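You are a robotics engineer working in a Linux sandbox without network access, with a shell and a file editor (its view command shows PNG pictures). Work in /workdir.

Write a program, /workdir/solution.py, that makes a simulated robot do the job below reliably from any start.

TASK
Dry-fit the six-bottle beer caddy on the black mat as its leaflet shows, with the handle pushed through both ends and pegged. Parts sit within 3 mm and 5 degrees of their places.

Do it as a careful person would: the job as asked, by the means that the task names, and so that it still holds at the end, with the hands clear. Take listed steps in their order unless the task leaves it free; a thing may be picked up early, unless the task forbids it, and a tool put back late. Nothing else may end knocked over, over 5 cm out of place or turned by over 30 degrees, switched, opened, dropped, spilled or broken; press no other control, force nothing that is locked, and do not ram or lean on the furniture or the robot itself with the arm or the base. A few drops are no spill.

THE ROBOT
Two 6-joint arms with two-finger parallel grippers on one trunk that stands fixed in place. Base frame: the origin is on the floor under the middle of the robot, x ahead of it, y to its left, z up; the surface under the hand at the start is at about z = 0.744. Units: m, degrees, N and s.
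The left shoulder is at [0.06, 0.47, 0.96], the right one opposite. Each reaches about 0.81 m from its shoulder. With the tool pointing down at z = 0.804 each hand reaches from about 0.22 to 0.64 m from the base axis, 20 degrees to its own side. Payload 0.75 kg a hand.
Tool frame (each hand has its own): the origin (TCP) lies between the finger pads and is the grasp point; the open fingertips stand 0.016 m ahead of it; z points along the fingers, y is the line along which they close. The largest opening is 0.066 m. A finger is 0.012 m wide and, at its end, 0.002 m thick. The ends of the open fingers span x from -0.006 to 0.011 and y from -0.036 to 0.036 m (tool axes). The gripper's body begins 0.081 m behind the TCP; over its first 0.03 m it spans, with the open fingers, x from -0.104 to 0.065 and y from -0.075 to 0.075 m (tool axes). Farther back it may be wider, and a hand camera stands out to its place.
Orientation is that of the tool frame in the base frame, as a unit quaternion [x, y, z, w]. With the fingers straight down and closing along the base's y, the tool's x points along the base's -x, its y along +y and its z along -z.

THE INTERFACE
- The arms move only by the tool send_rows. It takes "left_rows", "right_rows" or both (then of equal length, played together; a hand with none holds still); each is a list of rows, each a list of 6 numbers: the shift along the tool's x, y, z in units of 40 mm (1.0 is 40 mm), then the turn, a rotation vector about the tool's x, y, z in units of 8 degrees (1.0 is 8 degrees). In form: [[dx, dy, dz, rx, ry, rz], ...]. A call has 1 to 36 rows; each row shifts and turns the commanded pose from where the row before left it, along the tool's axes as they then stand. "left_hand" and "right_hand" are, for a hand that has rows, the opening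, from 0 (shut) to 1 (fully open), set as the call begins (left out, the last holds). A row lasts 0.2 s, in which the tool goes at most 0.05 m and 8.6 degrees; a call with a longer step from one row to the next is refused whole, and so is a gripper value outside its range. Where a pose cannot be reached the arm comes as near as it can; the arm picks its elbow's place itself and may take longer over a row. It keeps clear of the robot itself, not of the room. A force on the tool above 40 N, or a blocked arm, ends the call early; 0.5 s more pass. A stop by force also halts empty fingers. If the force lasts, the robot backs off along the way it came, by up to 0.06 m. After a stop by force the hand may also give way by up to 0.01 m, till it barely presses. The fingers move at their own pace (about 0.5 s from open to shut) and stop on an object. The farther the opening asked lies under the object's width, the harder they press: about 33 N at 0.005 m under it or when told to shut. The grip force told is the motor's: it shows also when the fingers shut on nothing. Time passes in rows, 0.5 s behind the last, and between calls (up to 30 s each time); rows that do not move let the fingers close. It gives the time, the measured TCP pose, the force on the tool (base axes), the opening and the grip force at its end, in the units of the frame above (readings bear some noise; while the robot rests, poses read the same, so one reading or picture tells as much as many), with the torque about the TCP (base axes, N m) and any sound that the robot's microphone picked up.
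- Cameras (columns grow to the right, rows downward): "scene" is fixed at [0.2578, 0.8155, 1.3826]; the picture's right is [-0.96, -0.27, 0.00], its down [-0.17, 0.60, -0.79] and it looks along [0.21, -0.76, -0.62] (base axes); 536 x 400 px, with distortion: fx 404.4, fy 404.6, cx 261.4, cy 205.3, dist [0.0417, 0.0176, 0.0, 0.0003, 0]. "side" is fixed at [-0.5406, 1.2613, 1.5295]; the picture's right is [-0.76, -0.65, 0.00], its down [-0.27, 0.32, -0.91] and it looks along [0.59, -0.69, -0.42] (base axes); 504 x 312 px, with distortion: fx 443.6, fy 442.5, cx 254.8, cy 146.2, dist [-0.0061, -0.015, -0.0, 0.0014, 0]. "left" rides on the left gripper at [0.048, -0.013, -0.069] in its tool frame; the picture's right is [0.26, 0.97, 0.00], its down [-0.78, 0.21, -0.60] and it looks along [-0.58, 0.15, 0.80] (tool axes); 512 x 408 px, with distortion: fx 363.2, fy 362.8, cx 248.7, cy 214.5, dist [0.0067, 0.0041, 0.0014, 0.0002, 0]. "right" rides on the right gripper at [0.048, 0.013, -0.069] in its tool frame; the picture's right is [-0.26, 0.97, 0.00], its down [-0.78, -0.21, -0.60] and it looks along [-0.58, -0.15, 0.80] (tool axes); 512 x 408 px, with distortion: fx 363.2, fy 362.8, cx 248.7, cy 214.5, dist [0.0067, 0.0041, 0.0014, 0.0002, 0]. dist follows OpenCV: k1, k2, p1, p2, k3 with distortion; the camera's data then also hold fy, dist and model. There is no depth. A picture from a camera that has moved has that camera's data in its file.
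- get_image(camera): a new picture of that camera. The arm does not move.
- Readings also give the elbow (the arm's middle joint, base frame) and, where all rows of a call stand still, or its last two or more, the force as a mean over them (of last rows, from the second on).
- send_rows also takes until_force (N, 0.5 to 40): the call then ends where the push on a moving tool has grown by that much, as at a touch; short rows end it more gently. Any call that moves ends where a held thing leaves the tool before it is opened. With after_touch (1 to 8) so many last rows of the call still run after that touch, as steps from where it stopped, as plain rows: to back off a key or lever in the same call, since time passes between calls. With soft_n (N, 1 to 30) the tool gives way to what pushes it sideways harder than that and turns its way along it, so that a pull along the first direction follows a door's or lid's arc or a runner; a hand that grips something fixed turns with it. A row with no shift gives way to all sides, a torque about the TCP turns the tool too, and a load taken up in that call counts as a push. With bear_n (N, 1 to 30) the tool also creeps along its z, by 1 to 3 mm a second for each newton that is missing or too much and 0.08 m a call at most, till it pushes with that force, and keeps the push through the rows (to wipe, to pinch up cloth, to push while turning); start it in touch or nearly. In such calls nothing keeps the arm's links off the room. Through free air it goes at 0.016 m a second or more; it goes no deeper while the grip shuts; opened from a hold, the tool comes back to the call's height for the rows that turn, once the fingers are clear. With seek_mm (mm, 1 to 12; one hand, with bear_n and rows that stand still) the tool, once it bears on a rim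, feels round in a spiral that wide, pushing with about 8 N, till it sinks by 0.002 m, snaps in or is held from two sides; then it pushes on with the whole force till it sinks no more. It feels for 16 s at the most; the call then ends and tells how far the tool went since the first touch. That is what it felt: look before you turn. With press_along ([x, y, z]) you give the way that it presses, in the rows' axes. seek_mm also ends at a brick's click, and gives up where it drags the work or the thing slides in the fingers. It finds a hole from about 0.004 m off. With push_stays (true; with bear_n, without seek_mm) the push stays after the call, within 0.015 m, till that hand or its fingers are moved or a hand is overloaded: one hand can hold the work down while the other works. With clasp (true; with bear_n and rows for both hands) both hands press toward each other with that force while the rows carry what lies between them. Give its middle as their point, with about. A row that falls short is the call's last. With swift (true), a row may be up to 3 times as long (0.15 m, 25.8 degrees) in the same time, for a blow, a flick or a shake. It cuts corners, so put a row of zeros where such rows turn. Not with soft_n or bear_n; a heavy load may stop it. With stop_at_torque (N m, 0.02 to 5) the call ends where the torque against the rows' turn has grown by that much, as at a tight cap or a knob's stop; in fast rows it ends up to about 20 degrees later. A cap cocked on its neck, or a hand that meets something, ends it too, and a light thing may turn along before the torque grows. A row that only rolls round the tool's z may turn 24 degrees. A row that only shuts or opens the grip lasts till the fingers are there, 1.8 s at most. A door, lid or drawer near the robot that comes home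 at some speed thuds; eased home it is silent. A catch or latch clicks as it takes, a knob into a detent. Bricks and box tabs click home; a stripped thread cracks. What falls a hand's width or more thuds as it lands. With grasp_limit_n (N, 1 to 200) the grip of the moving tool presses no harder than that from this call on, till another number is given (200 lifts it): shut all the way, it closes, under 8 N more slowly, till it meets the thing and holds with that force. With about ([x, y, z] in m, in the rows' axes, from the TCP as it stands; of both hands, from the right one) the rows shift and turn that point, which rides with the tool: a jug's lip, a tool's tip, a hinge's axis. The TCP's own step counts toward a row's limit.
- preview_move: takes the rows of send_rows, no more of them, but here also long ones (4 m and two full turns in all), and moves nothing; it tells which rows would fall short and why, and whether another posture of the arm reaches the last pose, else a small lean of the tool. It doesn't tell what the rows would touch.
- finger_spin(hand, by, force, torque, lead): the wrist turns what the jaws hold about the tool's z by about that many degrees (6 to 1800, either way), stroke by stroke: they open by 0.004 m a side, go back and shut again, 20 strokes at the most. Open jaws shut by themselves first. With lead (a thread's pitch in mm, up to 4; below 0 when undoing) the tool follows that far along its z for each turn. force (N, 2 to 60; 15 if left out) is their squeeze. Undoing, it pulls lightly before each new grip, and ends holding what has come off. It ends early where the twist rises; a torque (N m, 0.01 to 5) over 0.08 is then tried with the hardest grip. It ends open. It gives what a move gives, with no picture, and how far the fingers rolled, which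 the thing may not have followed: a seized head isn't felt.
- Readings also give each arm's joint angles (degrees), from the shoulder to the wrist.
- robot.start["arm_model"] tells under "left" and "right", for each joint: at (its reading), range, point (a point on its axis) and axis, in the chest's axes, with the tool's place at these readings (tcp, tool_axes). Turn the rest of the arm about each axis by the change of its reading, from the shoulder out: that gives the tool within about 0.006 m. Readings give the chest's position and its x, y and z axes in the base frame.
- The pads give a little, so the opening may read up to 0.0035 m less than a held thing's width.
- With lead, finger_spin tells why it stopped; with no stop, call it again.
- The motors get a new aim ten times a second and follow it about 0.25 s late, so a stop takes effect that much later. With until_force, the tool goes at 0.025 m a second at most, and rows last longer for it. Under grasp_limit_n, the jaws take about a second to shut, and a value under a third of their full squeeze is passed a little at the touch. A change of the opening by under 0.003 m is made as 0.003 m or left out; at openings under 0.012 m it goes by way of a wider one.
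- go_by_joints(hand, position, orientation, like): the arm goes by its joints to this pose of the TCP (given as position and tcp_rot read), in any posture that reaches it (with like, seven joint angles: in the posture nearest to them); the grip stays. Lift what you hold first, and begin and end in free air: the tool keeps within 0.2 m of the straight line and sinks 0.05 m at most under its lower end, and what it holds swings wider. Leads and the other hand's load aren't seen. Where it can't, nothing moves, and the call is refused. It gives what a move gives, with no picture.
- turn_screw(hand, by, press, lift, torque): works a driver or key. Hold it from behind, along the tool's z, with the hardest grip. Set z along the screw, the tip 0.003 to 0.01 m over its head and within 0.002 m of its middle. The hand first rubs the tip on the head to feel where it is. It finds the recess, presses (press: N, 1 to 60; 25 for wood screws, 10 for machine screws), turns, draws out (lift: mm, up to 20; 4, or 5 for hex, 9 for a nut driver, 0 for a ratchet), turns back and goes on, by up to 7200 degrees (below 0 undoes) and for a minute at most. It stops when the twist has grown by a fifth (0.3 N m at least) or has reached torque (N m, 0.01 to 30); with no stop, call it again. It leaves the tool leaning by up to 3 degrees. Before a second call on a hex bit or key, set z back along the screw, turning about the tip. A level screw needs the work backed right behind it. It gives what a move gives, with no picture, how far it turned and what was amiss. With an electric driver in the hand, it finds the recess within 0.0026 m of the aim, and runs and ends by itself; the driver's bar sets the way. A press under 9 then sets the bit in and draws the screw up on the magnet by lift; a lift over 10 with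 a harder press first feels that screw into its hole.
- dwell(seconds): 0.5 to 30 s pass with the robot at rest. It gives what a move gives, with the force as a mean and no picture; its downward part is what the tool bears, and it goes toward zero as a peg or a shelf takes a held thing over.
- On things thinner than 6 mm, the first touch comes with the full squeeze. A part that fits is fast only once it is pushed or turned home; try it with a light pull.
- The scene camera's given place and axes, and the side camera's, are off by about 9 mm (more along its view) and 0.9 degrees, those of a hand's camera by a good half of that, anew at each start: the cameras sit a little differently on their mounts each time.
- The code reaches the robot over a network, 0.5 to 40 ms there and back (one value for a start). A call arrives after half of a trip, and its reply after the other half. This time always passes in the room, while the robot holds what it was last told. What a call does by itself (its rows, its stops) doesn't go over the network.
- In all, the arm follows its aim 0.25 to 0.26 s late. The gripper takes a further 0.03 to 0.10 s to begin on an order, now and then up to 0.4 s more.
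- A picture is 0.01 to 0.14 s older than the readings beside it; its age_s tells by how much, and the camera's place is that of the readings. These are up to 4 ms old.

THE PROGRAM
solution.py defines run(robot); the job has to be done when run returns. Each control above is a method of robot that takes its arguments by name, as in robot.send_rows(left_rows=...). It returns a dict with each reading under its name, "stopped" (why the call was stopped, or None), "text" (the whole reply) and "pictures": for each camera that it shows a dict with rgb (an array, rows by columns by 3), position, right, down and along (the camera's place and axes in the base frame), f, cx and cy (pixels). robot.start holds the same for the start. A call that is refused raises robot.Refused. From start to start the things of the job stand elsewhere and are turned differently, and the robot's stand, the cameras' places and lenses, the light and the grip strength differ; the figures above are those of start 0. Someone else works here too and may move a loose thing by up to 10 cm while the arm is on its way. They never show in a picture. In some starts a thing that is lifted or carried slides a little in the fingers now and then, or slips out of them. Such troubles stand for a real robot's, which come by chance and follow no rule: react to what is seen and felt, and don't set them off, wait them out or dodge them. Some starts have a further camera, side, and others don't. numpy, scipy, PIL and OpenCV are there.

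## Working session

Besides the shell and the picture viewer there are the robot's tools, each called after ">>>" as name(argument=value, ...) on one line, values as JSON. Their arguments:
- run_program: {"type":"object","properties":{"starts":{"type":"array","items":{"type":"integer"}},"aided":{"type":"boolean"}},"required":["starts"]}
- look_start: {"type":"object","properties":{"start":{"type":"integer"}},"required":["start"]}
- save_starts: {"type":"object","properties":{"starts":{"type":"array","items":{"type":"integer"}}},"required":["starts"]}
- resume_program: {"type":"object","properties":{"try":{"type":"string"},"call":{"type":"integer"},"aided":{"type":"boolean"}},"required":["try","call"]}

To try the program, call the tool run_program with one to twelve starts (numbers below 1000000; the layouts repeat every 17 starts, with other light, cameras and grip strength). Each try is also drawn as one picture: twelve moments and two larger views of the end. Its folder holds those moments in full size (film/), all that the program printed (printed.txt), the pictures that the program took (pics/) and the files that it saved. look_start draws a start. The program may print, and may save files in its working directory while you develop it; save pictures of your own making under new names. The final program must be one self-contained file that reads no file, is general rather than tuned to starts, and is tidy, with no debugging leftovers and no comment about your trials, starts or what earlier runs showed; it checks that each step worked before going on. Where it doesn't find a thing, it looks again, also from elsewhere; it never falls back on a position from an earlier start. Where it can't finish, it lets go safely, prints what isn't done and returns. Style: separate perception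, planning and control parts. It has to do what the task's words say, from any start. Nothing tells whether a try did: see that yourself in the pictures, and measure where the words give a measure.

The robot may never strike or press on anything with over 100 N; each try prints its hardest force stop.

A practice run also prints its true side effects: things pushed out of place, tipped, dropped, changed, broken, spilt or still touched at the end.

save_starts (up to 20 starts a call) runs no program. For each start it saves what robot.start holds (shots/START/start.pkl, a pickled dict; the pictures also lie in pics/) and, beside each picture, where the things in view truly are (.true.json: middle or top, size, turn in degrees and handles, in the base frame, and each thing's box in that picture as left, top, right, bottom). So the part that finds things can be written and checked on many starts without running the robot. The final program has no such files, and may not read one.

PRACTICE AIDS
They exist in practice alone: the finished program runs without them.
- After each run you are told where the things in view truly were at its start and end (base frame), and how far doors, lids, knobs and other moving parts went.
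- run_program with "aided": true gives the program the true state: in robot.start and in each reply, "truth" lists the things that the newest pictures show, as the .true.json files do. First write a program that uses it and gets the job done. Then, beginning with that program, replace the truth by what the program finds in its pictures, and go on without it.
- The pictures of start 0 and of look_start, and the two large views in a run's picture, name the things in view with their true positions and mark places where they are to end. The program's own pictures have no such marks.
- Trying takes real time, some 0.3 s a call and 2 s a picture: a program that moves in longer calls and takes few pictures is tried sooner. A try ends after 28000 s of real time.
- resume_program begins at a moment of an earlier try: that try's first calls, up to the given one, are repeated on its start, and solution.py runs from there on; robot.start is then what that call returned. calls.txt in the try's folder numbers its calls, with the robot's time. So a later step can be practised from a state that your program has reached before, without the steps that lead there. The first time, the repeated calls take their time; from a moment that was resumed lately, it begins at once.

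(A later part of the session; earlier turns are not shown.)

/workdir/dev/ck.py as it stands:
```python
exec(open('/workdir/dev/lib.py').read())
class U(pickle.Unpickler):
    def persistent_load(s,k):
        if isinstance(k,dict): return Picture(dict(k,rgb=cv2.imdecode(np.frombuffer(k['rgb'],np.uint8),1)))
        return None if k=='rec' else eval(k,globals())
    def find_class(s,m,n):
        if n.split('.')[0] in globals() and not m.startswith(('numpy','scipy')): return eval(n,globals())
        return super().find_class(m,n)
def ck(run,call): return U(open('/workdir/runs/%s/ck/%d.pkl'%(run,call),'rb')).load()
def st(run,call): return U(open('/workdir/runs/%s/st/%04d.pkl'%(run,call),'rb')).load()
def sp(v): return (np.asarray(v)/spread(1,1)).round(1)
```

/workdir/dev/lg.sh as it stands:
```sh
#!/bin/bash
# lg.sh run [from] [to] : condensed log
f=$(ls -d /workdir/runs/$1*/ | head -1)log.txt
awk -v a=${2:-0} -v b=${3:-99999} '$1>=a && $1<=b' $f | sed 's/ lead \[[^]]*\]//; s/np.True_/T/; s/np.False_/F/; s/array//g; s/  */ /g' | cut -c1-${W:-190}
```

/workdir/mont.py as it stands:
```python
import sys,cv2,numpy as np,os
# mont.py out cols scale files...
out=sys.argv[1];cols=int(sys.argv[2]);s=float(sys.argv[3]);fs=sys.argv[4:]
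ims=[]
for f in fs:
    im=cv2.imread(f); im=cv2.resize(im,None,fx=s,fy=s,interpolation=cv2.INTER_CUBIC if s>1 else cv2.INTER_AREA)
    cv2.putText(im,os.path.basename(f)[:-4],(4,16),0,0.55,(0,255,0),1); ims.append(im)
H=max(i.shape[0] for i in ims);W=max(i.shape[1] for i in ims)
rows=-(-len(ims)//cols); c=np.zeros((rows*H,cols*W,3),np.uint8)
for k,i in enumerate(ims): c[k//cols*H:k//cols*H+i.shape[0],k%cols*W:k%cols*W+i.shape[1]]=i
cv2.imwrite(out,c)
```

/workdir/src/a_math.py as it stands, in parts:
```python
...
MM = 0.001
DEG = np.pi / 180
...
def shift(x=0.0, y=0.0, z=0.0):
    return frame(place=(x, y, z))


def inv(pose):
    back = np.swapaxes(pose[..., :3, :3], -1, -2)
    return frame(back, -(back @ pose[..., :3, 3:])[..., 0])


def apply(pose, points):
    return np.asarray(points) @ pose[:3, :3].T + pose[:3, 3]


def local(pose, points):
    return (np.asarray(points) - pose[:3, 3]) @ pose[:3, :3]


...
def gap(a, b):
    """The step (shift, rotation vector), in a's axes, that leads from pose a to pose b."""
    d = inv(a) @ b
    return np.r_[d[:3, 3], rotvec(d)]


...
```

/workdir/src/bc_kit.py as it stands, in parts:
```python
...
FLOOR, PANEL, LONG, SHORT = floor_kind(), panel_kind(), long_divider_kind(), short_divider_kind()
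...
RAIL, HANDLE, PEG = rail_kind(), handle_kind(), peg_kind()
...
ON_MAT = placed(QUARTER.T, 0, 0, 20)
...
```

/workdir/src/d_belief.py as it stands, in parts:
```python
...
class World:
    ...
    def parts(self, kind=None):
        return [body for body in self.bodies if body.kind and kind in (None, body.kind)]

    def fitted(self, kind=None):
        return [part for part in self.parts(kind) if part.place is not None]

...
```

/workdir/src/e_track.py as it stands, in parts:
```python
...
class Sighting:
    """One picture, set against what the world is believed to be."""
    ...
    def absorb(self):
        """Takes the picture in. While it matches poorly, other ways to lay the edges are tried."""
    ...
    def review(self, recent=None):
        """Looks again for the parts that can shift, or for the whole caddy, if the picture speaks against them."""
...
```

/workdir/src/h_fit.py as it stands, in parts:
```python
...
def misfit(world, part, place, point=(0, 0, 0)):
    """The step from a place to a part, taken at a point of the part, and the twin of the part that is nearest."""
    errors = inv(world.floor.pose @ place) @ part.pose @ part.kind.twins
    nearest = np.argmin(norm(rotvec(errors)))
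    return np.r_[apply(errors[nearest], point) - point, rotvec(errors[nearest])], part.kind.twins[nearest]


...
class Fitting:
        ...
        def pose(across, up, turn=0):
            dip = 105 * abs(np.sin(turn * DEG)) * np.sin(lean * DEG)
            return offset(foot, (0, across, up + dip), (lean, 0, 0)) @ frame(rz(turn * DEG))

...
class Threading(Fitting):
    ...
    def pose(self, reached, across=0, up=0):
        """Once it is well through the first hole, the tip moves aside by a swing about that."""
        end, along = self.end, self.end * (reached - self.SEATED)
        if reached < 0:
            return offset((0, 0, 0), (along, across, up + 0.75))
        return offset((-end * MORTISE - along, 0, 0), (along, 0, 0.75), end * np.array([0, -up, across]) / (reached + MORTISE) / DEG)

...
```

View /workdir/v/a.png

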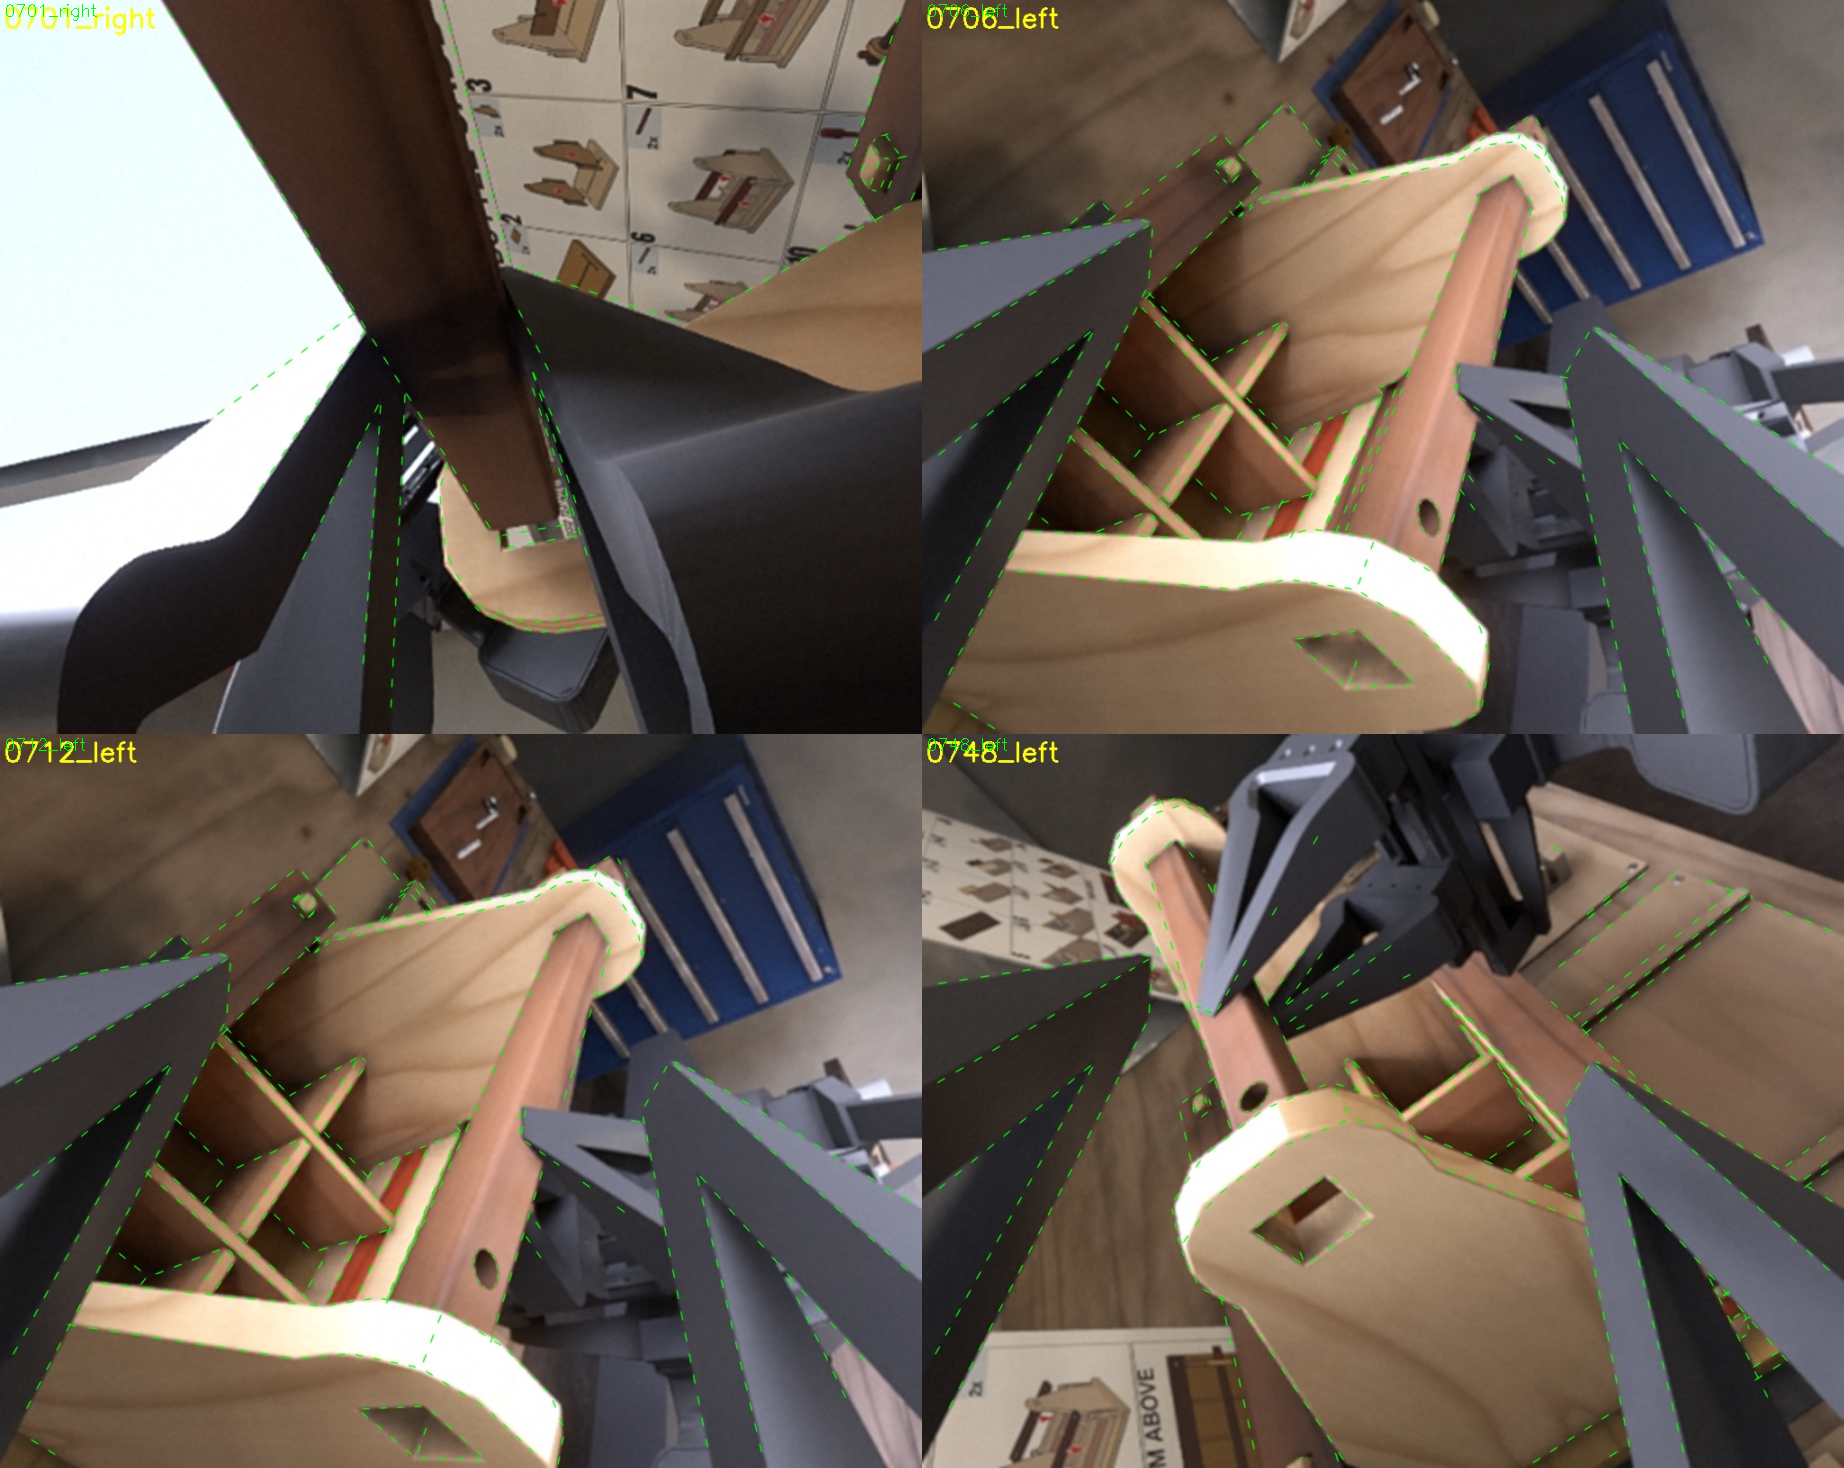

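```bash
cd /workdir && cat > dev/zoom.py <<'E'
import sys,cv2,numpy as np
out,cols,size=sys.argv[1],int(sys.argv[2]),int(sys.argv[3]);ims=[]
for a in sys.argv[4:]:
    f,x,y,r=a.split(':');x,y,r=int(x),int(y),int(r);im=cv2.copyMakeBorder(cv2.imread(f),r,r,r,r,0)
    c=cv2.resize(im[y:y+2*r,x:x+2*r],(size,size),interpolation=cv2.INTER_CUBIC);cv2.putText(c,f.split('/')[-1],(4,16),0,.5,(0,255,255),1);ims.append(c)
ims+=[0*ims[0]]*(-len(ims)%cols)
cv2.imwrite(out,np.vstack([np.hstack(ims[k:k+cols]) for k in range(0,len(ims),cols)]))
E
o=runs/027_start44/ov; python3 dev/zoom.py v/a.png 3 500 $o/0701_right.jpg:585:560:130 $o/0743_right.jpg:585:560:130 $o/0757_right.jpg:585:560:130 $o/0748_left.jpg:400:470:140 $o/0751_left.jpg:400:470:140 $o/0754_left.jpg:400:470:140; ls runs/027_start44/pics | sed -n 1,10p
```

```text
1002_left.json
1002_left.png
1004_right.json
1004_right.png
1009_right.json
1009_right.png
1011_right.json
1011_right.png
1013_right.json
1013_right.png
```

View /workdir/v/a.png

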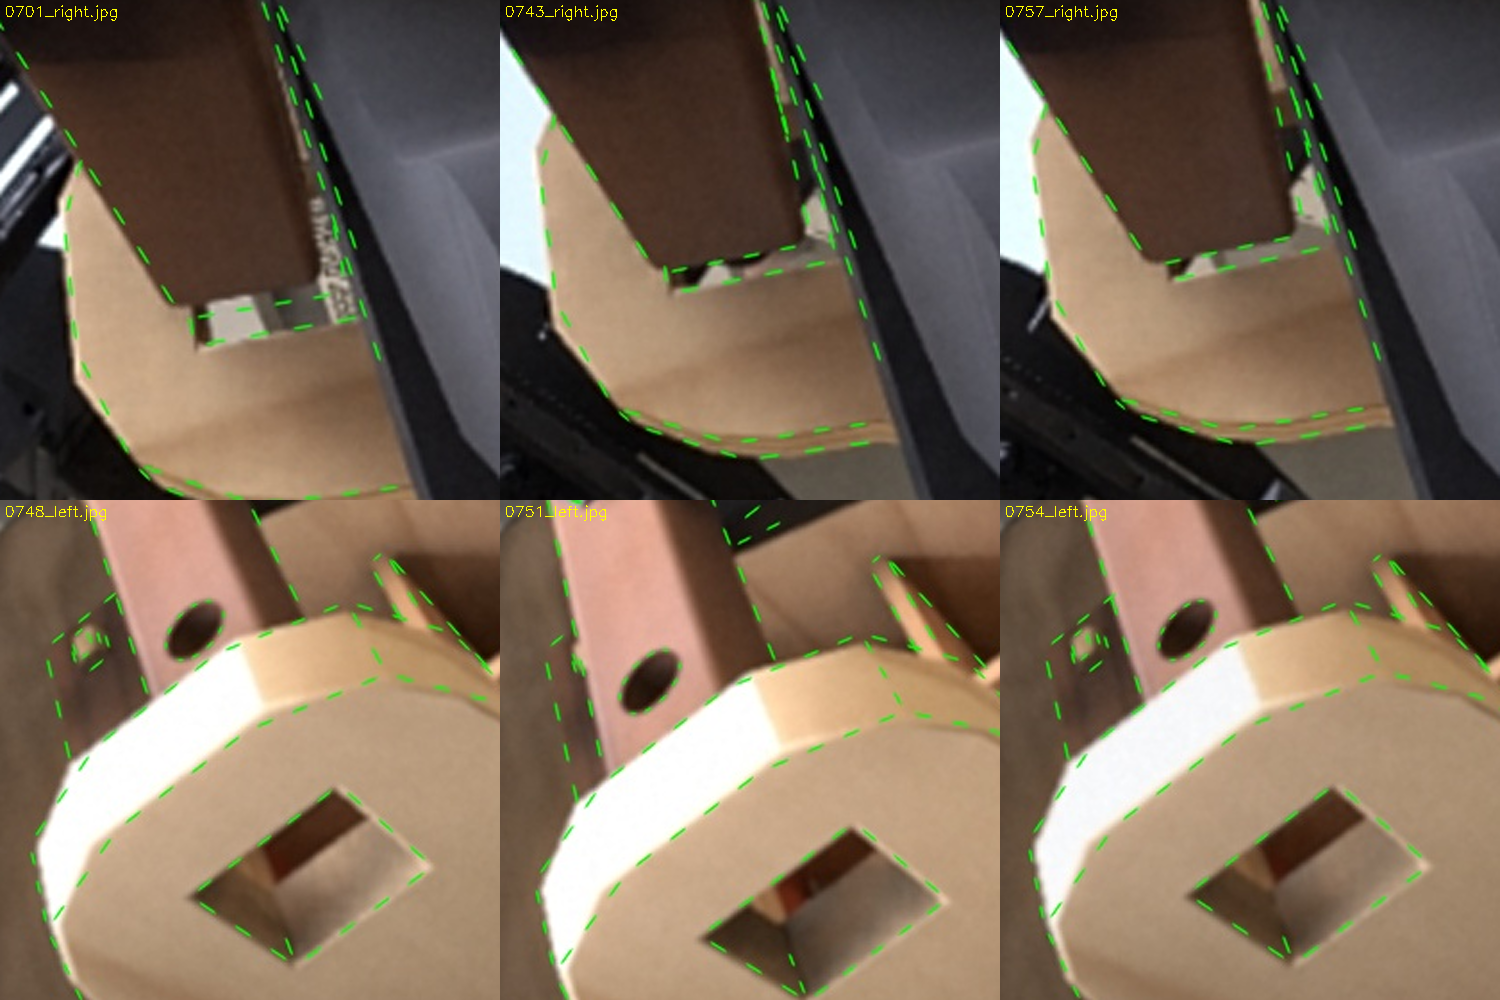

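```bash
cd /workdir && W=150 dev/lg.sh 027_start44 690 1210 | grep -A3 "line_up ->\|TROUBLE\|take handle\|fit handle" | grep -v "stroke $\|^--\|look ->\|travel" | cut -c1-150 | head -120; cat dev/t_drift.py | head -40
```

```text
 690 485 fit handle0 fitting 0.0 right c[-79. 0. -0.] tilt 91 head 18 q[ 58. 56. 54. -113. 44. 29.] cost 3.0
 691 486 glide -> right err [ 0.2 0.5 -0.9] 0.1 F [ 4. 6. -9.] w 17.3
 691 486 line_up 
 691 486 best -> left promise 3.23
 710 512 line_up -> doubt 1.66
 711 517 glide -> right err [ 3.8 -4.7 -0.1] 0.6 F [-12. -17. 3.] w 17.3
 731 538 line_up -> doubt 1.67
 732 543 glide -> right err [ 4.5 -5.3 2.2] 0.9 F [-11. -16. 1.] w 17.3
 749 566 line_up -> doubt 1.24
 750 572 glide -> right err [ 3.8 -5.1 2.9] 1.2 F [-10. -14. 2.] w 17.3
 766 590 line_up -> doubt 2.63
 767 596 glide -> right err [ 2.9 -4.8 2.2] 0.5 F [ -9. -15. 0.] w 17.5
 769 598 fit TROUBLE the handle does not go in
 769 598 recover 
 770 599 plan -> [('right', 3.4)]
 770 599 fit handle0 fitting 0.0 right c[-78. -0. -0.] tilt 88 head 23 q[ 57. 53. 56. -114. 37. 28.] cost 3.4
 771 601 glide -> right err [ 1.5 -3. 1.3] 1.0 F [-10. -13. 0.] w 17.5
 771 601 line_up 
 771 601 best -> left promise 2.59
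 789 624 line_up -> doubt 2.17
 790 628 glide -> right err [ 4.2 -5.6 2.6] 1.0 F [-10. -14. 0.] w 17.7
 808 649 line_up -> doubt 1.80
 809 655 glide -> right err [ 4.2 -5.2 2.9] 0.9 F [-10. -15. 0.] w 17.7
 810 656 regain -> ('end_panel0', True)
 832 684 settle TROUBLE the right hand does not get to where it is sent
 832 684 line_up TROUBLE the right hand does not get to where it is sent
 832 684 fit TROUBLE the right hand does not get to where it is sent
 832 684 recover 
 833 685 regain -> ('handle0', True)
 833 685 regain -> ('end_panel1', True)
 833 686 fit handle0 fitting 0.0 right c[22. 1. -0.] tilt 89 head 26 q[ 47. 31. 101. -149. 45. 59.] cost 6.8
 834 688 glide -> right err [-4. 2.3 -0.9] 1.2 F [-1. 3. 3.] w 18.5
 834 688 line_up 
 834 689 best -> left promise 2.92
 856 731 settle TROUBLE the right hand does not get to where it is sent
 856 731 line_up TROUBLE the right hand does not get to where it is sent
 856 731 fit TROUBLE the right hand does not get to where it is sent
 856 731 recover 
 857 731 regain -> ('end_panel1', True)
 857 731 regain -> ('floor0', True)
 857 732 fit handle0 fitting 0.0 right c[-64. -2. -0.] tilt 94 head 34 q[ 53. 45. 77. -150. 41. 59.] cost 3.8
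 858 734 glide -> right err [ 8.4 -9.8 -3.5] 1.3 F [ 8. 11. -11.] w 17.5
 858 734 line_up 
 858 735 best -> left promise 3.93
 879 766 line_up -> doubt 2.72
 880 770 glide -> right err [ 3.2 -5.5 1.6] 0.7 F [-10. -12. 1.] w 17.5
 900 798 line_up -> doubt 1.56
 901 804 glide -> right err [ 4.4 -7.6 0.3] 1.1 F [ -9. -12. 1.] w 17.5
 917 822 line_up -> doubt 1.11
 918 827 glide -> right err [ 5. -7.2 -0.1] 0.9 F [-10. -13. 1.] w 17.5
 939 852 line_up -> doubt 1.96
 940 859 glide -> right err [ 5.3 -8.2 -1. ] 0.9 F [-10. -13. 0.] w 17.5
 942 862 fit TROUBLE the handle does not go in
 942 862 recover 
 943 862 plan TROUBLE no way was found to bring the handle into its place
 943 862 plan TROUBLE no way was found to bring the handle into its place
 943 862 plan TROUBLE no way was found to bring the handle into its place
 943 862 put_down 
 944 863 grip -> right F [ 6. 8. -9.] w 47.5
 945 864 glide -> right err [ 2.5 -4.6 3.3] 1.3 F [10. 11. -7.] w 47.5
 948 867 take handle0 right c[-78. 0. -0.] tilt 89 head 30 q[ 51. 41. 84. -146. 39. 58.] cost 2.6
 950 869 regain -> ('peg0', False)
 954 872 fit handle0 fitting 0.0 right c[-79. -1. 0.] tilt 90 head 30 q[ 55. 46. 74. -137. 38. 53.] cost 2.5
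 955 873 glide -> right err [ 0.2 -0.1 -1.6] 0.3 F [10. 13. -8.] w 17.3
 955 873 line_up 
 955 874 best -> left promise 2.10
 969 888 line_up -> doubt 1.29
 970 893 glide -> right err [ 0.5 -2.2 -1.6] 0.6 F [-12. -15. 3.] w 17.3
 979 904 line_up -> doubt 0.85
 980 910 glide -> right err [ 1.1 -2.1 -0.7] 0.5 F [-12. -16. 2.] w 17.3
1004 945 line_up -> doubt 1.68
1005 951 glide -> right err [ 5. -5.1 0.9] 0.8 F [ -8. -12. 2.] w 17.3
1025 973 line_up -> doubt 1.27
1026 979 glide -> right err [ 4.4 -5.9 -0.1] 0.5 F [-10. -13. 0.] w 17.5
1028 982 fit TROUBLE the handle does not go in
1028 982 recover 
1029 983 plan -> [('right', 2.7)]
1029 983 fit handle0 fitting 0.0 right c[-77. 0. 1.] tilt 90 head 29 q[ 55. 46. 72. -134. 37. 50.] cost 2.7
1030 984 glide -> right err [ 3. -3.8 1.7] 0.2 F [ -6. -11. 2.] w 17.5
1030 984 line_up 
1030 985 best -> left promise 2.50
1043 1004 line_up -> doubt 1.77
1044 1009 glide -> right err [ 2.8 -4.1 2.2] 0.8 F [-10. -13. 2.] w 17.5
1045 1010 regain -> ('end_panel0', True)
1068 1041 line_up -> doubt 1.04
1069 1046 glide -> right err [ 4.4 -5.1 0. ] 0.6 F [ -9. -13. 0.] w 17.5
1087 1076 line_up -> doubt 1.07
1088 1081 glide -> right err [ 4.3 -5.1 -1.3] 0.5 F [ -9. -13. 0.] w 17.7
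1089 1082 regain -> ('end_panel0', True)
1109 1113 line_up -> doubt 1.78
1110 1119 glide -> right err [ 4.9 -4.7 1.5] 0.6 F [-10. -14. 0.] w 17.7
1112 1122 fit TROUBLE the handle does not go in
1112 1122 recover 
1113 1123 plan -> [('right', 2.8)]
1113 1123 fit handle0 fitting 0.0 right c[-75. -2. -0.] tilt 88 head 30 q[ 55. 45. 73. -132. 35. 45.] cost 2.8
1114 1124 glide -> right err [ 0.2 -0. 1. ] 0.5 F [ -7. -10. -0.] w 17.7
1114 1124 line_up 
1114 1124 best -> left promise 1.87
1124 1135 line_up -> doubt 1.12
1125 1141 glide -> right err [ 4.7 -5.6 2.1] 0.9 F [ -8. -13. -1.] w 18.0
1150 1173 line_up -> doubt 1.50
1151 1179 glide -> right err [ 5.3 -5.2 1.5] 0.7 F [ -9. -12. 1.] w 18.0
1152 1180 regain -> ('end_panel0', True)
1171 1206 line_up -> doubt 1.28
1172 1212 glide -> right err [ 5.8 -5.5 -0. ] 0.7 F [ -8. -14. -1.] w 18.2
1199 1251 line_up -> doubt 3.91
1200 1257 glide -> right err [ 6.4 -6.9 -0.1] 1.2 F [-10. -14. -1.] w 18.5
1202 1259 fit TROUBLE the handle does not go in
1202 1259 put_down 
1203 1260 grip -> right F [10. 11. -7.] w 48.5
1204 1261 glide -> right err [1.4 0.6 3.9] 2.3 F [ 8. 10. -7.] w 48.5
exec(open('/workdir/dev/ck.py').read())
run,kind,k=sys.argv[1],eval(sys.argv[2]),int(sys.argv[3]);last=None
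for f in sorted(glob.glob('runs/%s/st/*.pkl'%run)):
    W,name,pic,b=st(run,int(f[-8:-4]));p=W.parts(kind)[k]
    if p.place is None: continue
    g=sp(gap(p.place,p.value));sd=sp(np.sqrt(np.diag(W.belief.cov)[p.slot]))
    if last is None or np.abs(g-last).max()>1: print(f[-8:-4],name,g,sd,p.trust);last=g
```

```bash
cd /workdir && grep "remainder" runs/027_start44/log.txt | cut -c1-130; grep -n "remainder" runs/024_start52/log.txt | awk '$2>683 && $2<765' | cut -c1-130
```

```text
 671   462     remainder -> 2.8 of 4.0 astray 0.9 off [ 2.8  0.5 -0.7  0.2 -0.  -0. ]
 673   465     remainder -> 2.6 of 5.0 astray 1.7 off [ 2.6  0.9  0.  -0.1 -0.2 -0.3]
 675   468     remainder -> 1.0 of 9.0 astray 1.7 off [ 1.   1.1 -0.   0.4 -0.3 -0.1]
 677   471     remainder -> 0.9 of 9.0 astray 1.6 off [ 0.9  0.2 -0.1  0.6 -0.3 -0.5]
 679   475     remainder -> -0.2 of 5.0 astray 2.1 off [-0.2  0.9 -0.7  0.3 -0.1 -0.4]
 712   518     remainder -> 12.2 of 4.0 astray 5.9 off [12.1  1.9  0.5  0.8 -0.1 -1.6]
 733   544     remainder -> 12.4 of 4.0 astray 8.0 off [12.3  2.   1.4  0.1  1.  -2. ]
 751   573     remainder -> 11.1 of 4.0 astray 6.6 off [11.   1.9  0.2 -0.6  1.4 -1.4]
 768   597     remainder -> 11.7 of 4.0 astray 4.9 off [11.7  1.4 -0.6 -0.2  1.2 -1.1]
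 791   629     remainder -> 12.7 of 4.0 astray 6.4 off [12.6  2.2 -0.2 -0.4  1.4 -1.3]
 810   656     remainder -> 11.5 of 4.0 astray 6.1 off [11.4  2.  -0.6 -0.4  1.5 -1.3]
 881   771     remainder -> 10.1 of 4.0 astray 3.0 off [10.1  2.4 -1.4  0.4  0.5 -0.1]
 902   805     remainder -> 12.8 of 4.0 astray 4.0 off [12.8  1.  -1.2 -0.4  0.4 -1.2]
 919   828     remainder -> 11.9 of 4.0 astray 5.0 off [11.9  1.3 -1.6 -0.2  0.3 -1.4]
 941   860     remainder -> 13.2 of 4.0 astray 6.6 off [13.1  1.2 -2.3 -0.4  0.2 -2. ]
 971   894     remainder -> 9.3 of 4.0 astray 2.8 off [ 9.3 -0.4 -1.8 -0.  -0.3  0.2]
 981   911     remainder -> 10.5 of 4.0 astray 1.9 off [10.5 -0.1 -1.5 -0.1 -0.1  0.2]
1006   952     remainder -> 12.0 of 4.0 astray 6.1 off [12.   1.2 -0.7  0.2  0.8 -1.9]
1027   980     remainder -> 13.1 of 4.0 astray 5.2 off [13.1  1.1 -1.4  0.   0.5 -1.6]
1045  1010     remainder -> 11.1 of 4.0 astray 4.2 off [11.1  0.8  0.7 -0.2  1.  -0.8]
1070  1047     remainder -> 10.8 of 4.0 astray 5.4 off [10.8  2.7 -0.7 -0.2 -0.1 -1. ]
1089  1082     remainder -> 11.0 of 4.0 astray 4.5 off [11.   1.3 -1.9 -0.2 -0.3 -0.9]
1111  1120     remainder -> 11.3 of 4.0 astray 5.4 off [11.2  2.5  0.4  0.2  0.4 -1.1]
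1126  1142     remainder -> 10.9 of 4.0 astray 5.6 off [10.8  2.2  0.4 -0.3  0.8 -1.1]
1152  1180     remainder -> 11.0 of 4.0 astray 5.9 off [11.   1.9 -0.7 -0.2  0.5 -1.6]
1173  1213     remainder -> 12.2 of 4.0 astray 5.0 off [12.2  1.8 -1.3 -0.2  0.6 -1.3]
1201  1258     remainder -> 12.3 of 4.0 astray 8.7 off [12.2  3.9 -2.6 -0.3  0.6 -1.9]
1167: 708   860     remainder -> 2.9 of 4.0 astray 2.5 off [-2.9  0.9 -1.1 -0.   0.2  0.4]
1172: 710   863     remainder -> 4.5 of 5.0 astray 8.0 off [-4.4  3.5 -2.4  0.2  0.7  1.2]
1177: 712   866     remainder -> 5.2 of 9.0 astray 8.5 off [-5.2  4.  -2.2 -0.1  0.7  1.4]
1182: 714   871     remainder -> 3.8 of 9.0 astray 5.9 off [-3.7  3.  -1.9 -0.2  0.4  0.8]
1187: 716   876     remainder -> 3.3 of 9.0 astray 5.5 off [-3.3  2.9 -1.7 -0.4  0.4  0.8]
1192: 718   880     remainder -> 3.0 of 9.0 astray 4.8 off [-3.   2.9 -1.7 -0.6  0.3  0.5]
1213: 740   914     remainder -> 7.0 of 4.0 astray 0.8 off [-7.  -0.2 -0.6 -0.3 -0.2 -0.1]
1228: 751   933     remainder -> 0.2 of 4.0 astray 2.4 off [-0.1  0.9 -0.7  0.2  0.4  0.3]
1233: 753   936     remainder -> 4.4 of 5.0 astray 3.0 off [-4.4  1.1 -1.1 -0.   0.4  0.4]
1238: 755   940     remainder -> 1.4 of 0.9 astray 2.8 off [-1.4  1.3 -0.8 -0.1  0.6  0.3]
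1240: 757   942     remainder -> -3.0 of 0.9 astray 3.3 off [ 3.   1.5 -1.  -0.   0.7  0.4]
1242: 759   945     remainder -> -3.2 of 0.9 astray 3.4 off [ 3.2  1.7 -1.3 -0.3  0.6  0.3]
1244: 761   948     remainder -> -3.2 of 0.9 astray 3.6 off [ 3.2  1.7 -1.6 -0.1  0.6  0.3]
```

```bash
cd /workdir && o=runs/027_start44/ov; python3 mont.py v/a.png 3 0.62 $o/0768_left.jpg $o/0791_left.jpg $o/0902_left.jpg $o/0971_left.jpg $o/0981_left.jpg $o/1006_left.jpg $o/1045_left.jpg $o/1070_left.jpg $o/1126_left.jpg
```

```text
(no output)
```

View /workdir/v/a.png

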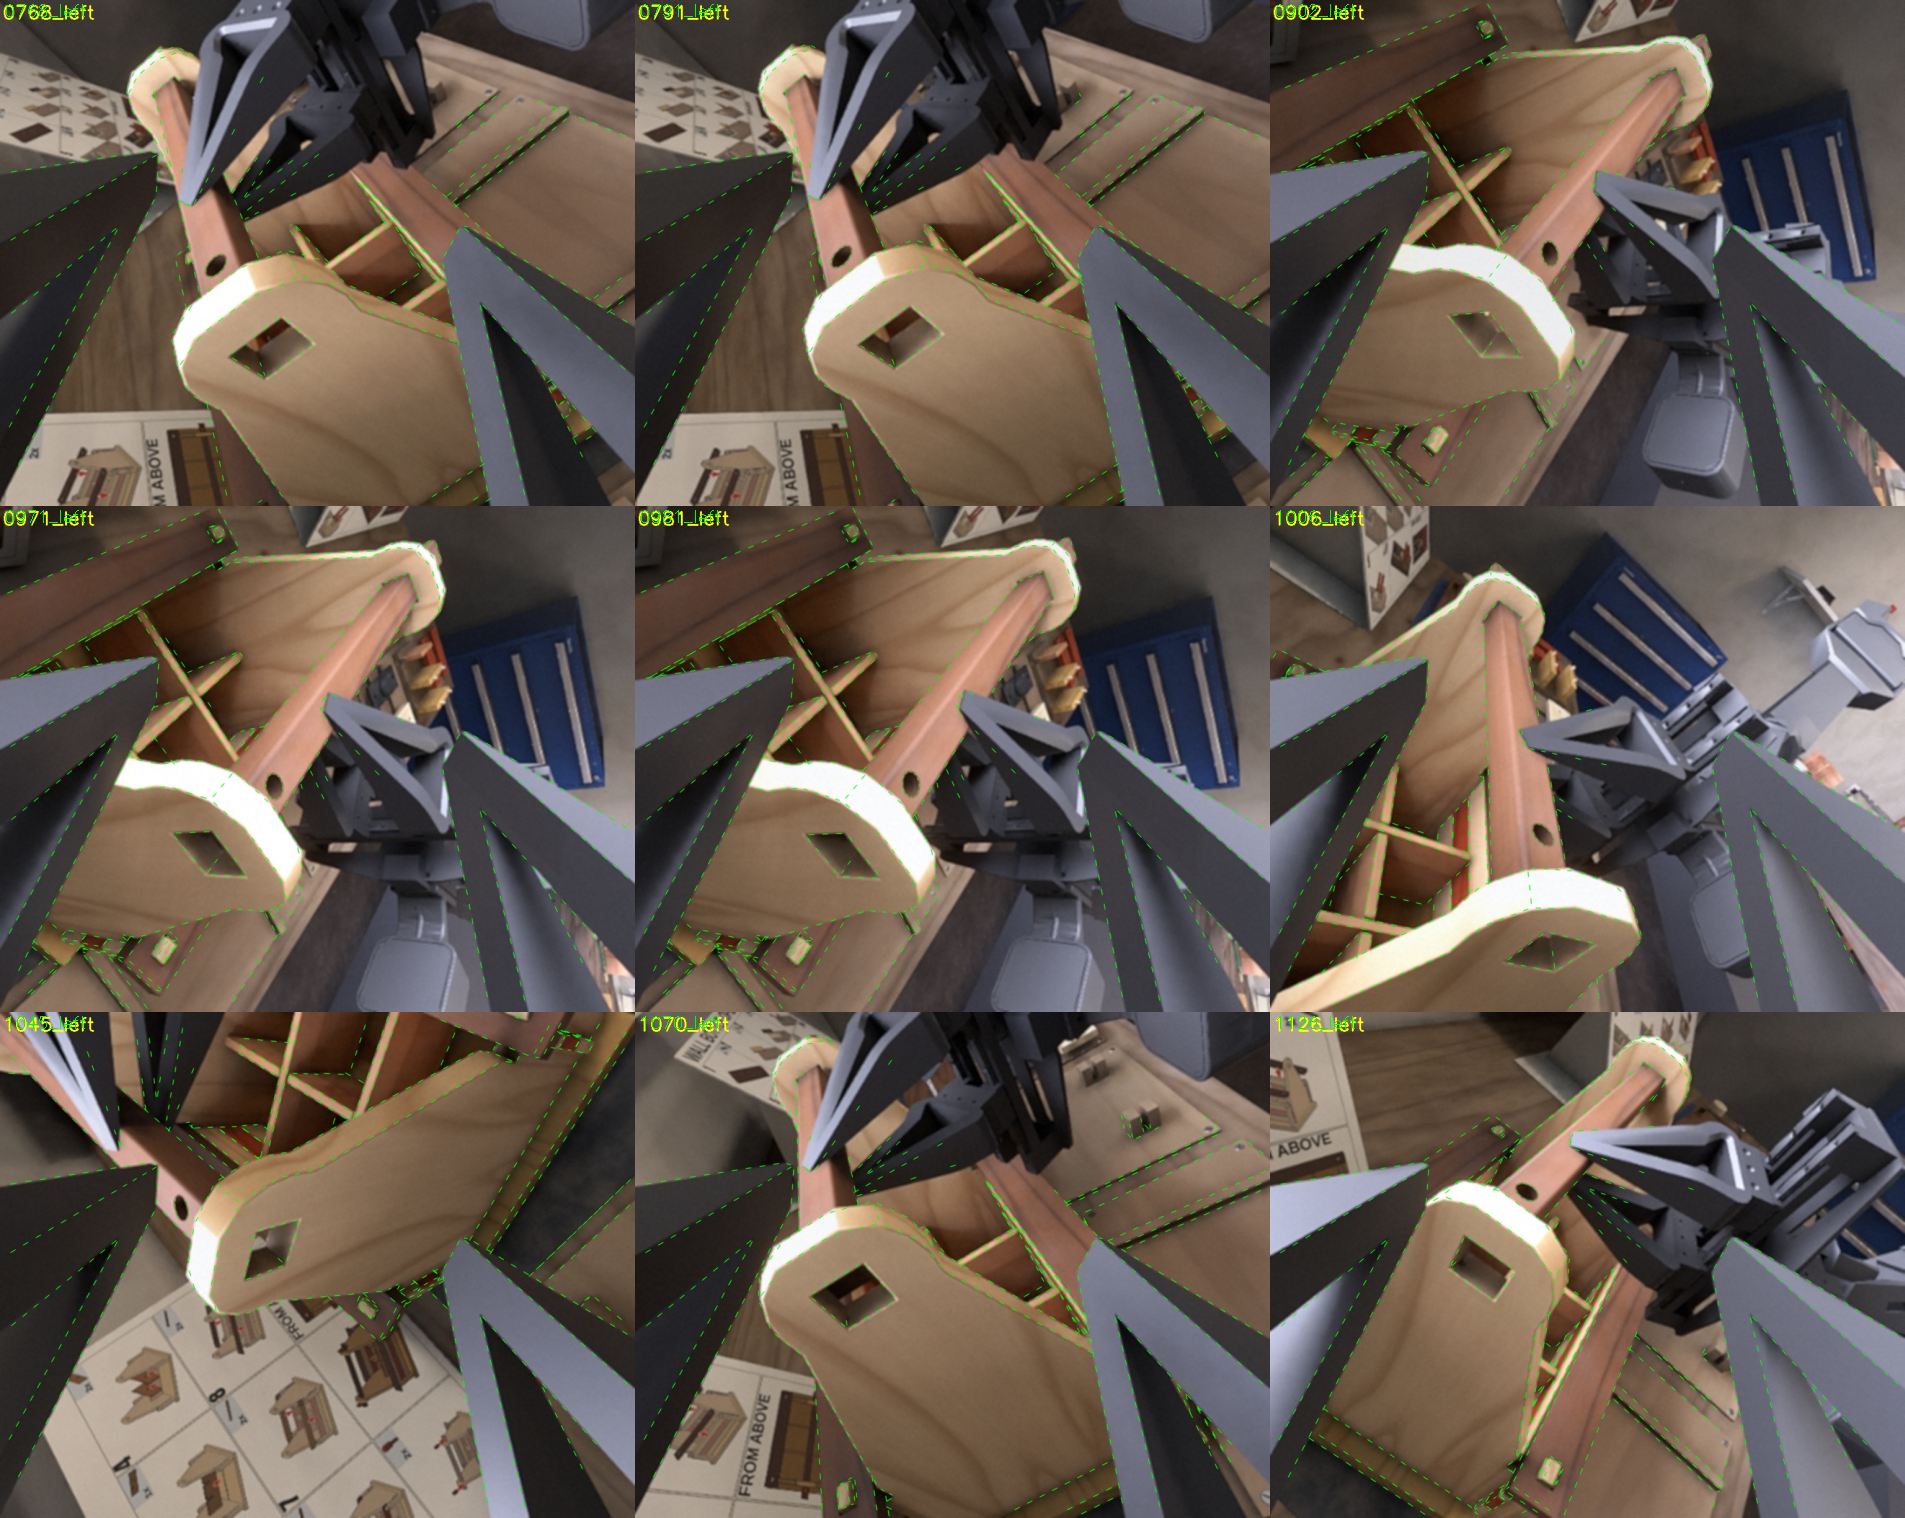

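```bash
cd /workdir && cat > dev/t_tip.py <<'E'
exec(open('/workdir/dev/ck.py').read())
run,a,b=sys.argv[1],int(sys.argv[2]),int(sys.argv[3]);end=int(sys.argv[4])
fs=[f for f in sorted(glob.glob('runs/%s/st/*.pkl'%run)) if a<=int(f[-8:-4])<=b]
for f in fs:
    W,name,pic,r=st(run,int(f[-8:-4]));S=Sighting(W,name,pic);S.absorb();S.review(r);H=W.parts(HANDLE)[0]
    P=sorted(W.fitted(PANEL),key=lambda p:end*p.place[0,3]);out=[]
    tip=apply(H.pose,[end*.1473,0,0])
    hole=lambda p:p.pose@inv(p.place)@shift(x=p.place[0,3],z=.21685)
    t=local(hole(P[1]),tip)/MM
    r0=local(H.pose,hole(P[0])[:3,3])/MM
    lean=[local(W.floor.pose,hole(p)[:3,3])[0]/MM-p.place[0,3]/MM for p in P]
    hand=H.parent
    print(f[-8:-4],name[0],'tip to face %.1f across %.1f up %.1f'%(-6-end*t[0],t[1],t[2]),'| hole1 in handle',r0[1:].round(1),'| lean',np.round(lean,1),'floor',sp(gap(W.mat.pose@ON_MAT,W.floor.pose)),'tcp',(local(W.mat.pose@ON_MAT,hand.pose[:3,3])/MM).round(1) if isinstance(hand,Hand) else '','roll %.1f'%(misfit(W,H,HANDLE.places[0])[0][3]/DEG))
E
python3 dev/t_tip.py 027_start44 698 792 -1; python3 dev/t_tip.py 027_start44 960 985 -1
```

```text
0698 l tip to face 74.2 across -1.5 up -0.6 | hole1 in handle [1.1 1.4] | lean [ 0.5 -0. ] floor [ 0.3 -2.1  0.7  0.3  0.  -3.3] tcp [ 35.1 -15.7 218.5] roll -0.7
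0700 l tip to face 7.5 across -0.8 up 0.0 | hole1 in handle [1.5 1.4] | lean [ 0.5 -0.1] floor [ 0.3 -2.1  0.7  0.3  0.  -3.3] tcp [-31.7 -11.3 219.2] roll -0.2
0701 r tip to face 6.9 across 0.1 up 0.7 | hole1 in handle [1.3 1. ] | lean [ 0.5 -0. ] floor [ 0.3 -2.1  0.7  0.3  0.  -3.3] tcp [-31.1 -10.8 219.4] roll -0.6
0706 l tip to face 4.8 across -0.5 up 0.1 | hole1 in handle [0.6 1. ] | lean [0.5 0. ] floor [ 0.3 -2.1  0.7  0.3  0.  -3.3] tcp [-33.1 -10.9 218.9] roll -0.1
0712 l tip to face 3.2 across 5.9 up -0.1 | hole1 in handle [ 0.1 -0.7] | lean [-3.8 -7.2] floor [-0.5 -1.9  0.7  0.3  0.  -3.2] tcp [-42.3  -5.6 219.4] roll 0.8
0714 l tip to face 5.4 across 2.4 up -4.3 | hole1 in handle [0.3 2. ] | lean [ 0.  -0.9] floor [-0.3 -1.8  0.7  0.3  0.  -3.3] tcp [-33.6  -8.4 215.8] roll 0.2
0715 l tip to face 5.6 across 2.8 up -4.0 | hole1 in handle [0.8 2.2] | lean [-0.1 -0.8] floor [-0.3 -1.8  0.7  0.3  0.  -3.3] tcp [-33.3  -8.4 215.9] roll 0.3
0717 l tip to face 5.1 across -0.0 up -5.4 | hole1 in handle [1.1 2.4] | lean [-0.4 -0.9] floor [-0.2 -1.8  0.7  0.3  0.  -3.3] tcp [-33.7 -10.4 215. ] roll 0.3
0718 r tip to face 4.2 across 0.6 up -4.4 | hole1 in handle [0.7 2. ] | lean [-0.4 -0.9] floor [-0.2 -1.8  0.7  0.3  0.  -3.3] tcp [-34.4  -9.8 215.6] roll -0.1
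0723 l tip to face 4.0 across 0.0 up -0.8 | hole1 in handle [1.5 1.4] | lean [-0.6  0.3] floor [-0.1 -1.9  0.7  0.3  0.  -3.3] tcp [-33.5 -10.3 218.4] roll 0.2
0728 l tip to face 5.1 across -1.4 up -1.1 | hole1 in handle [1.1 1.6] | lean [-0.6  0.3] floor [-0.2 -1.9  0.7  0.3  0.  -3.3] tcp [-32.4 -11.3 218.1] roll 0.1
0733 l tip to face 3.7 across 7.0 up 3.6 | hole1 in handle [ 0.3 -0.2] | lean [-5.2 -6.9] floor [-0.4 -1.9  0.7  0.3  0.  -3.3] tcp [-41.1  -4.7 222.2] roll 0.1
0736 l tip to face 8.3 across 1.1 up -0.9 | hole1 in handle [0.  0.9] | lean [-3.6 -4.6] floor [ 0.6 -2.1  0.7  0.3  0.  -3.1] tcp [-32.9  -8.7 219. ] roll -0.1
0737 l tip to face 7.8 across 1.3 up -0.4 | hole1 in handle [0.  0.7] | lean [-3.3 -4.3] floor [ 0.8 -2.1  0.7  0.3  0.  -3.1] tcp [-32.8  -8.6 219.4] roll 0.0
0738 r tip to face 6.0 across 2.3 up 0.6 | hole1 in handle [-0.3  0.3] | lean [-3.4 -3.8] floor [ 0.9 -2.1  0.7  0.3  0.  -3. ] tcp [-34.8  -9.  219.7] roll -0.1
0740 l tip to face 5.2 across 6.2 up 2.1 | hole1 in handle [-0.5  1.7] | lean [-2.  -2.6] floor [ 0.4 -2.   0.7  0.3  0.  -3.1] tcp [-33.7  -9.4 220.7] roll 0.6
0742 l tip to face 8.4 across 1.8 up -1.8 | hole1 in handle [-0.4  2.8] | lean [-1.7 -2.2] floor [ 0.1 -2.1  0.7  0.3  0.  -3.2] tcp [-30.6 -12.7 218.1] roll -0.2
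0743 r tip to face 4.4 across 0.5 up 1.4 | hole1 in handle [0.2 1.3] | lean [-1.6 -2.1] floor [ 0.1 -2.1  0.7  0.3  0.  -3.2] tcp [-31.1 -12.5 218.8] roll 0.4
0748 l tip to face 5.6 across -0.6 up -1.0 | hole1 in handle [-0.8  1.2] | lean [-1.5 -1.9] floor [ 0.1 -2.1  0.7  0.3  0.  -3.2] tcp [-29.8 -13.2 217.3] roll 0.4
0751 l tip to face 2.3 across 5.5 up 3.6 | hole1 in handle [-0.2  1.4] | lean [-8.3 -6.3] floor [-0.1 -1.9  0.7  0.3  0.  -3.3] tcp [-38.6  -8.3 220.4] roll -0.6
0753 l tip to face 6.0 across 0.1 up -0.9 | hole1 in handle [-0.5  2.5] | lean [-1.6 -1.1] floor [ 0.  -2.   0.7  0.3  0.  -3.4] tcp [-29.5 -12.4 217. ] roll -0.4
0754 l tip to face 6.5 across 0.3 up -1.1 | hole1 in handle [-0.7  2.7] | lean [-1.7 -1. ] floor [ 0.1 -2.1  0.7  0.3  0.  -3.4] tcp [-29.1 -12.3 216.8] roll -0.5
0756 l tip to face 8.2 across 1.2 up -1.4 | hole1 in handle [-0.4  3.2] | lean [-1.8 -0.8] floor [ 0.1 -2.1  0.7  0.3  0.  -3.4] tcp [-27.5 -11.9 216.5] roll -0.8
0757 r tip to face 4.3 across 0.1 up 1.6 | hole1 in handle [0.2 1.7] | lean [-1.7 -0.8] floor [ 0.1 -2.1  0.7  0.3  0.  -3.4] tcp [-30.6 -12.8 219. ] roll -0.1
0762 l tip to face 3.3 across 0.2 up 1.5 | hole1 in handle [-1.6  1.3] | lean [-2.  -0.8] floor [ 0.1 -2.1  0.7  0.3  0.  -3.4] tcp [-31.6 -12.1 219.1] roll -0.6
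0768 l tip to face 2.8 across 4.2 up 2.3 | hole1 in handle [-0.2  2. ] | lean [-8.7 -5.9] floor [-0.3 -2.3  0.7  0.3  0.  -3.4] tcp [-38.4  -9.1 219.4] roll -0.2
0770 r tip to face 3.6 across -1.5 up -1.0 | hole1 in handle [0.2 1.9] | lean [-8.7 -0.1] floor [ 0.5 -2.2  0.7  0.3  0.  -3.5] tcp [-31.  -13.7 217. ] roll -0.3
0772 l tip to face 1.3 across 1.9 up 1.6 | hole1 in handle [-0.2  2. ] | lean [-6.5 -3.4] floor [ 0.2 -2.5  0.7  0.3  0.  -3.5] tcp [-36.8 -11.  218.4] roll -0.5
0773 l tip to face 2.2 across 2.2 up 1.0 | hole1 in handle [-0.3  2.3] | lean [-6.4 -3.5] floor [ 0.2 -2.5  0.7  0.3  0.  -3.5] tcp [-36.4 -10.7 218.1] roll -0.7
0775 l tip to face 4.3 across 1.9 up -3.7 | hole1 in handle [-0.9  3.7] | lean [-2.7  1.1] floor [ 0.3 -2.5  0.7  0.3  0.  -3.5] tcp [-30.  -11.3 214.7] roll -0.7
0776 r tip to face 1.5 across 0.9 up -1.3 | hole1 in handle [-0.4  2.5] | lean [-2.7  1.1] floor [ 0.3 -2.5  0.7  0.3  0.  -3.5] tcp [-31.3 -12.2 216.7] roll 0.0
0781 l tip to face 3.0 across -0.1 up -1.7 | hole1 in handle [0.7 2.4] | lean [-1.7  1.3] floor [ 1.5 -2.9  0.9  0.3  0.3 -3.4] tcp [-27.8 -13.7 216.7] roll -0.1
0786 l tip to face 5.0 across -0.5 up -1.1 | hole1 in handle [1.1 2.1] | lean [-2.1  1.4] floor [ 1.6 -2.8  0.9  0.3  0.3 -3.4] tcp [-26.  -14.2 217.2] roll -0.1
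0791 l tip to face 3.7 across 5.4 up 3.4 | hole1 in handle [-0.8  1.8] | lean [-6.8 -3. ] floor [ 0.2 -2.4  0.9  0.3  0.3 -3.3] tcp [-33.6  -8.3 220.5] roll -0.4
0960 r tip to face 6.1 across 1.3 up 1.9 | hole1 in handle [-0.8  0.7] | lean [4.5 2.8] floor [13.8 -0.3  0.1  0.  -0.8  8.9] tcp [-13.9 -15.7 218.1] roll -0.4
0965 l tip to face 2.7 across -0.3 up -0.1 | hole1 in handle [-0.1  1. ] | lean [4.3 2.8] floor [13.8 -0.2  0.2  0.  -0.8  8.9] tcp [-17.  -17.4 216.6] roll -0.3
0971 l tip to face 0.3 across -1.1 up -2.8 | hole1 in handle [0.1 1.4] | lean [-1.2 -3.9] floor [13.5 -0.3  0.2  0.  -0.8  9. ] tcp [-26.4 -18.9 214.8] roll -0.0
0973 l tip to face 3.1 across -0.1 up -3.0 | hole1 in handle [0.5 1.7] | lean [3.3 3.2] floor [13.7 -0.3  0.2  0.  -0.8  9. ] tcp [-16.9 -16.9 214.6] roll 0.4
0974 l tip to face 4.0 across 0.0 up -2.9 | hole1 in handle [0.6 1.9] | lean [3.2 3.1] floor [13.8 -0.3  0.2  0.  -0.8  9. ] tcp [-16.2 -16.5 214.6] roll 0.4
0976 l tip to face 4.9 across -1.7 up -3.1 | hole1 in handle [0.6 2.2] | lean [2.9 3.1] floor [13.8 -0.3  0.2  0.  -0.8  9. ] tcp [-15.2 -17.3 214.5] roll -0.0
0977 r tip to face 3.0 across -0.2 up -1.0 | hole1 in handle [-0.   1.3] | lean [2.9 3.2] floor [13.8 -0.4  0.2  0.  -0.8  9. ] tcp [-16.4 -17.2 216.1] roll -0.4
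0979 l tip to face 4.0 across 0.0 up 0.0 | hole1 in handle [0.5 1.4] | lean [3.  3.2] floor [13.8 -0.4  0.2  0.  -0.8  9. ] tcp [-15.4 -17.  216.8] roll -0.4
0981 l tip to face 1.4 across -0.8 up -1.9 | hole1 in handle [-0.2  1.3] | lean [-0.7 -4.6] floor [13.3 -0.1  0.2 -0.  -0.8  9. ] tcp [-26.3 -18.  215.6] roll -0.1
0984 l tip to face -0.5 across -0.0 up 0.6 | hole1 in handle [-0.5 -0.5] | lean [-1.1  1.7] floor [16.4 -0.   0.9  0.1 -0.7  8.4] tcp [-18.1 -17.6 218.3] roll 0.4
0985 l tip to face 0.1 across 0.4 up 0.2 | hole1 in handle [-0.7 -0.3] | lean [-1.2  1.5] floor [16.5 -0.1  1.1  0.1 -0.7  8.4] tcp [-17.7 -17.5 218.3] roll 0.5
```

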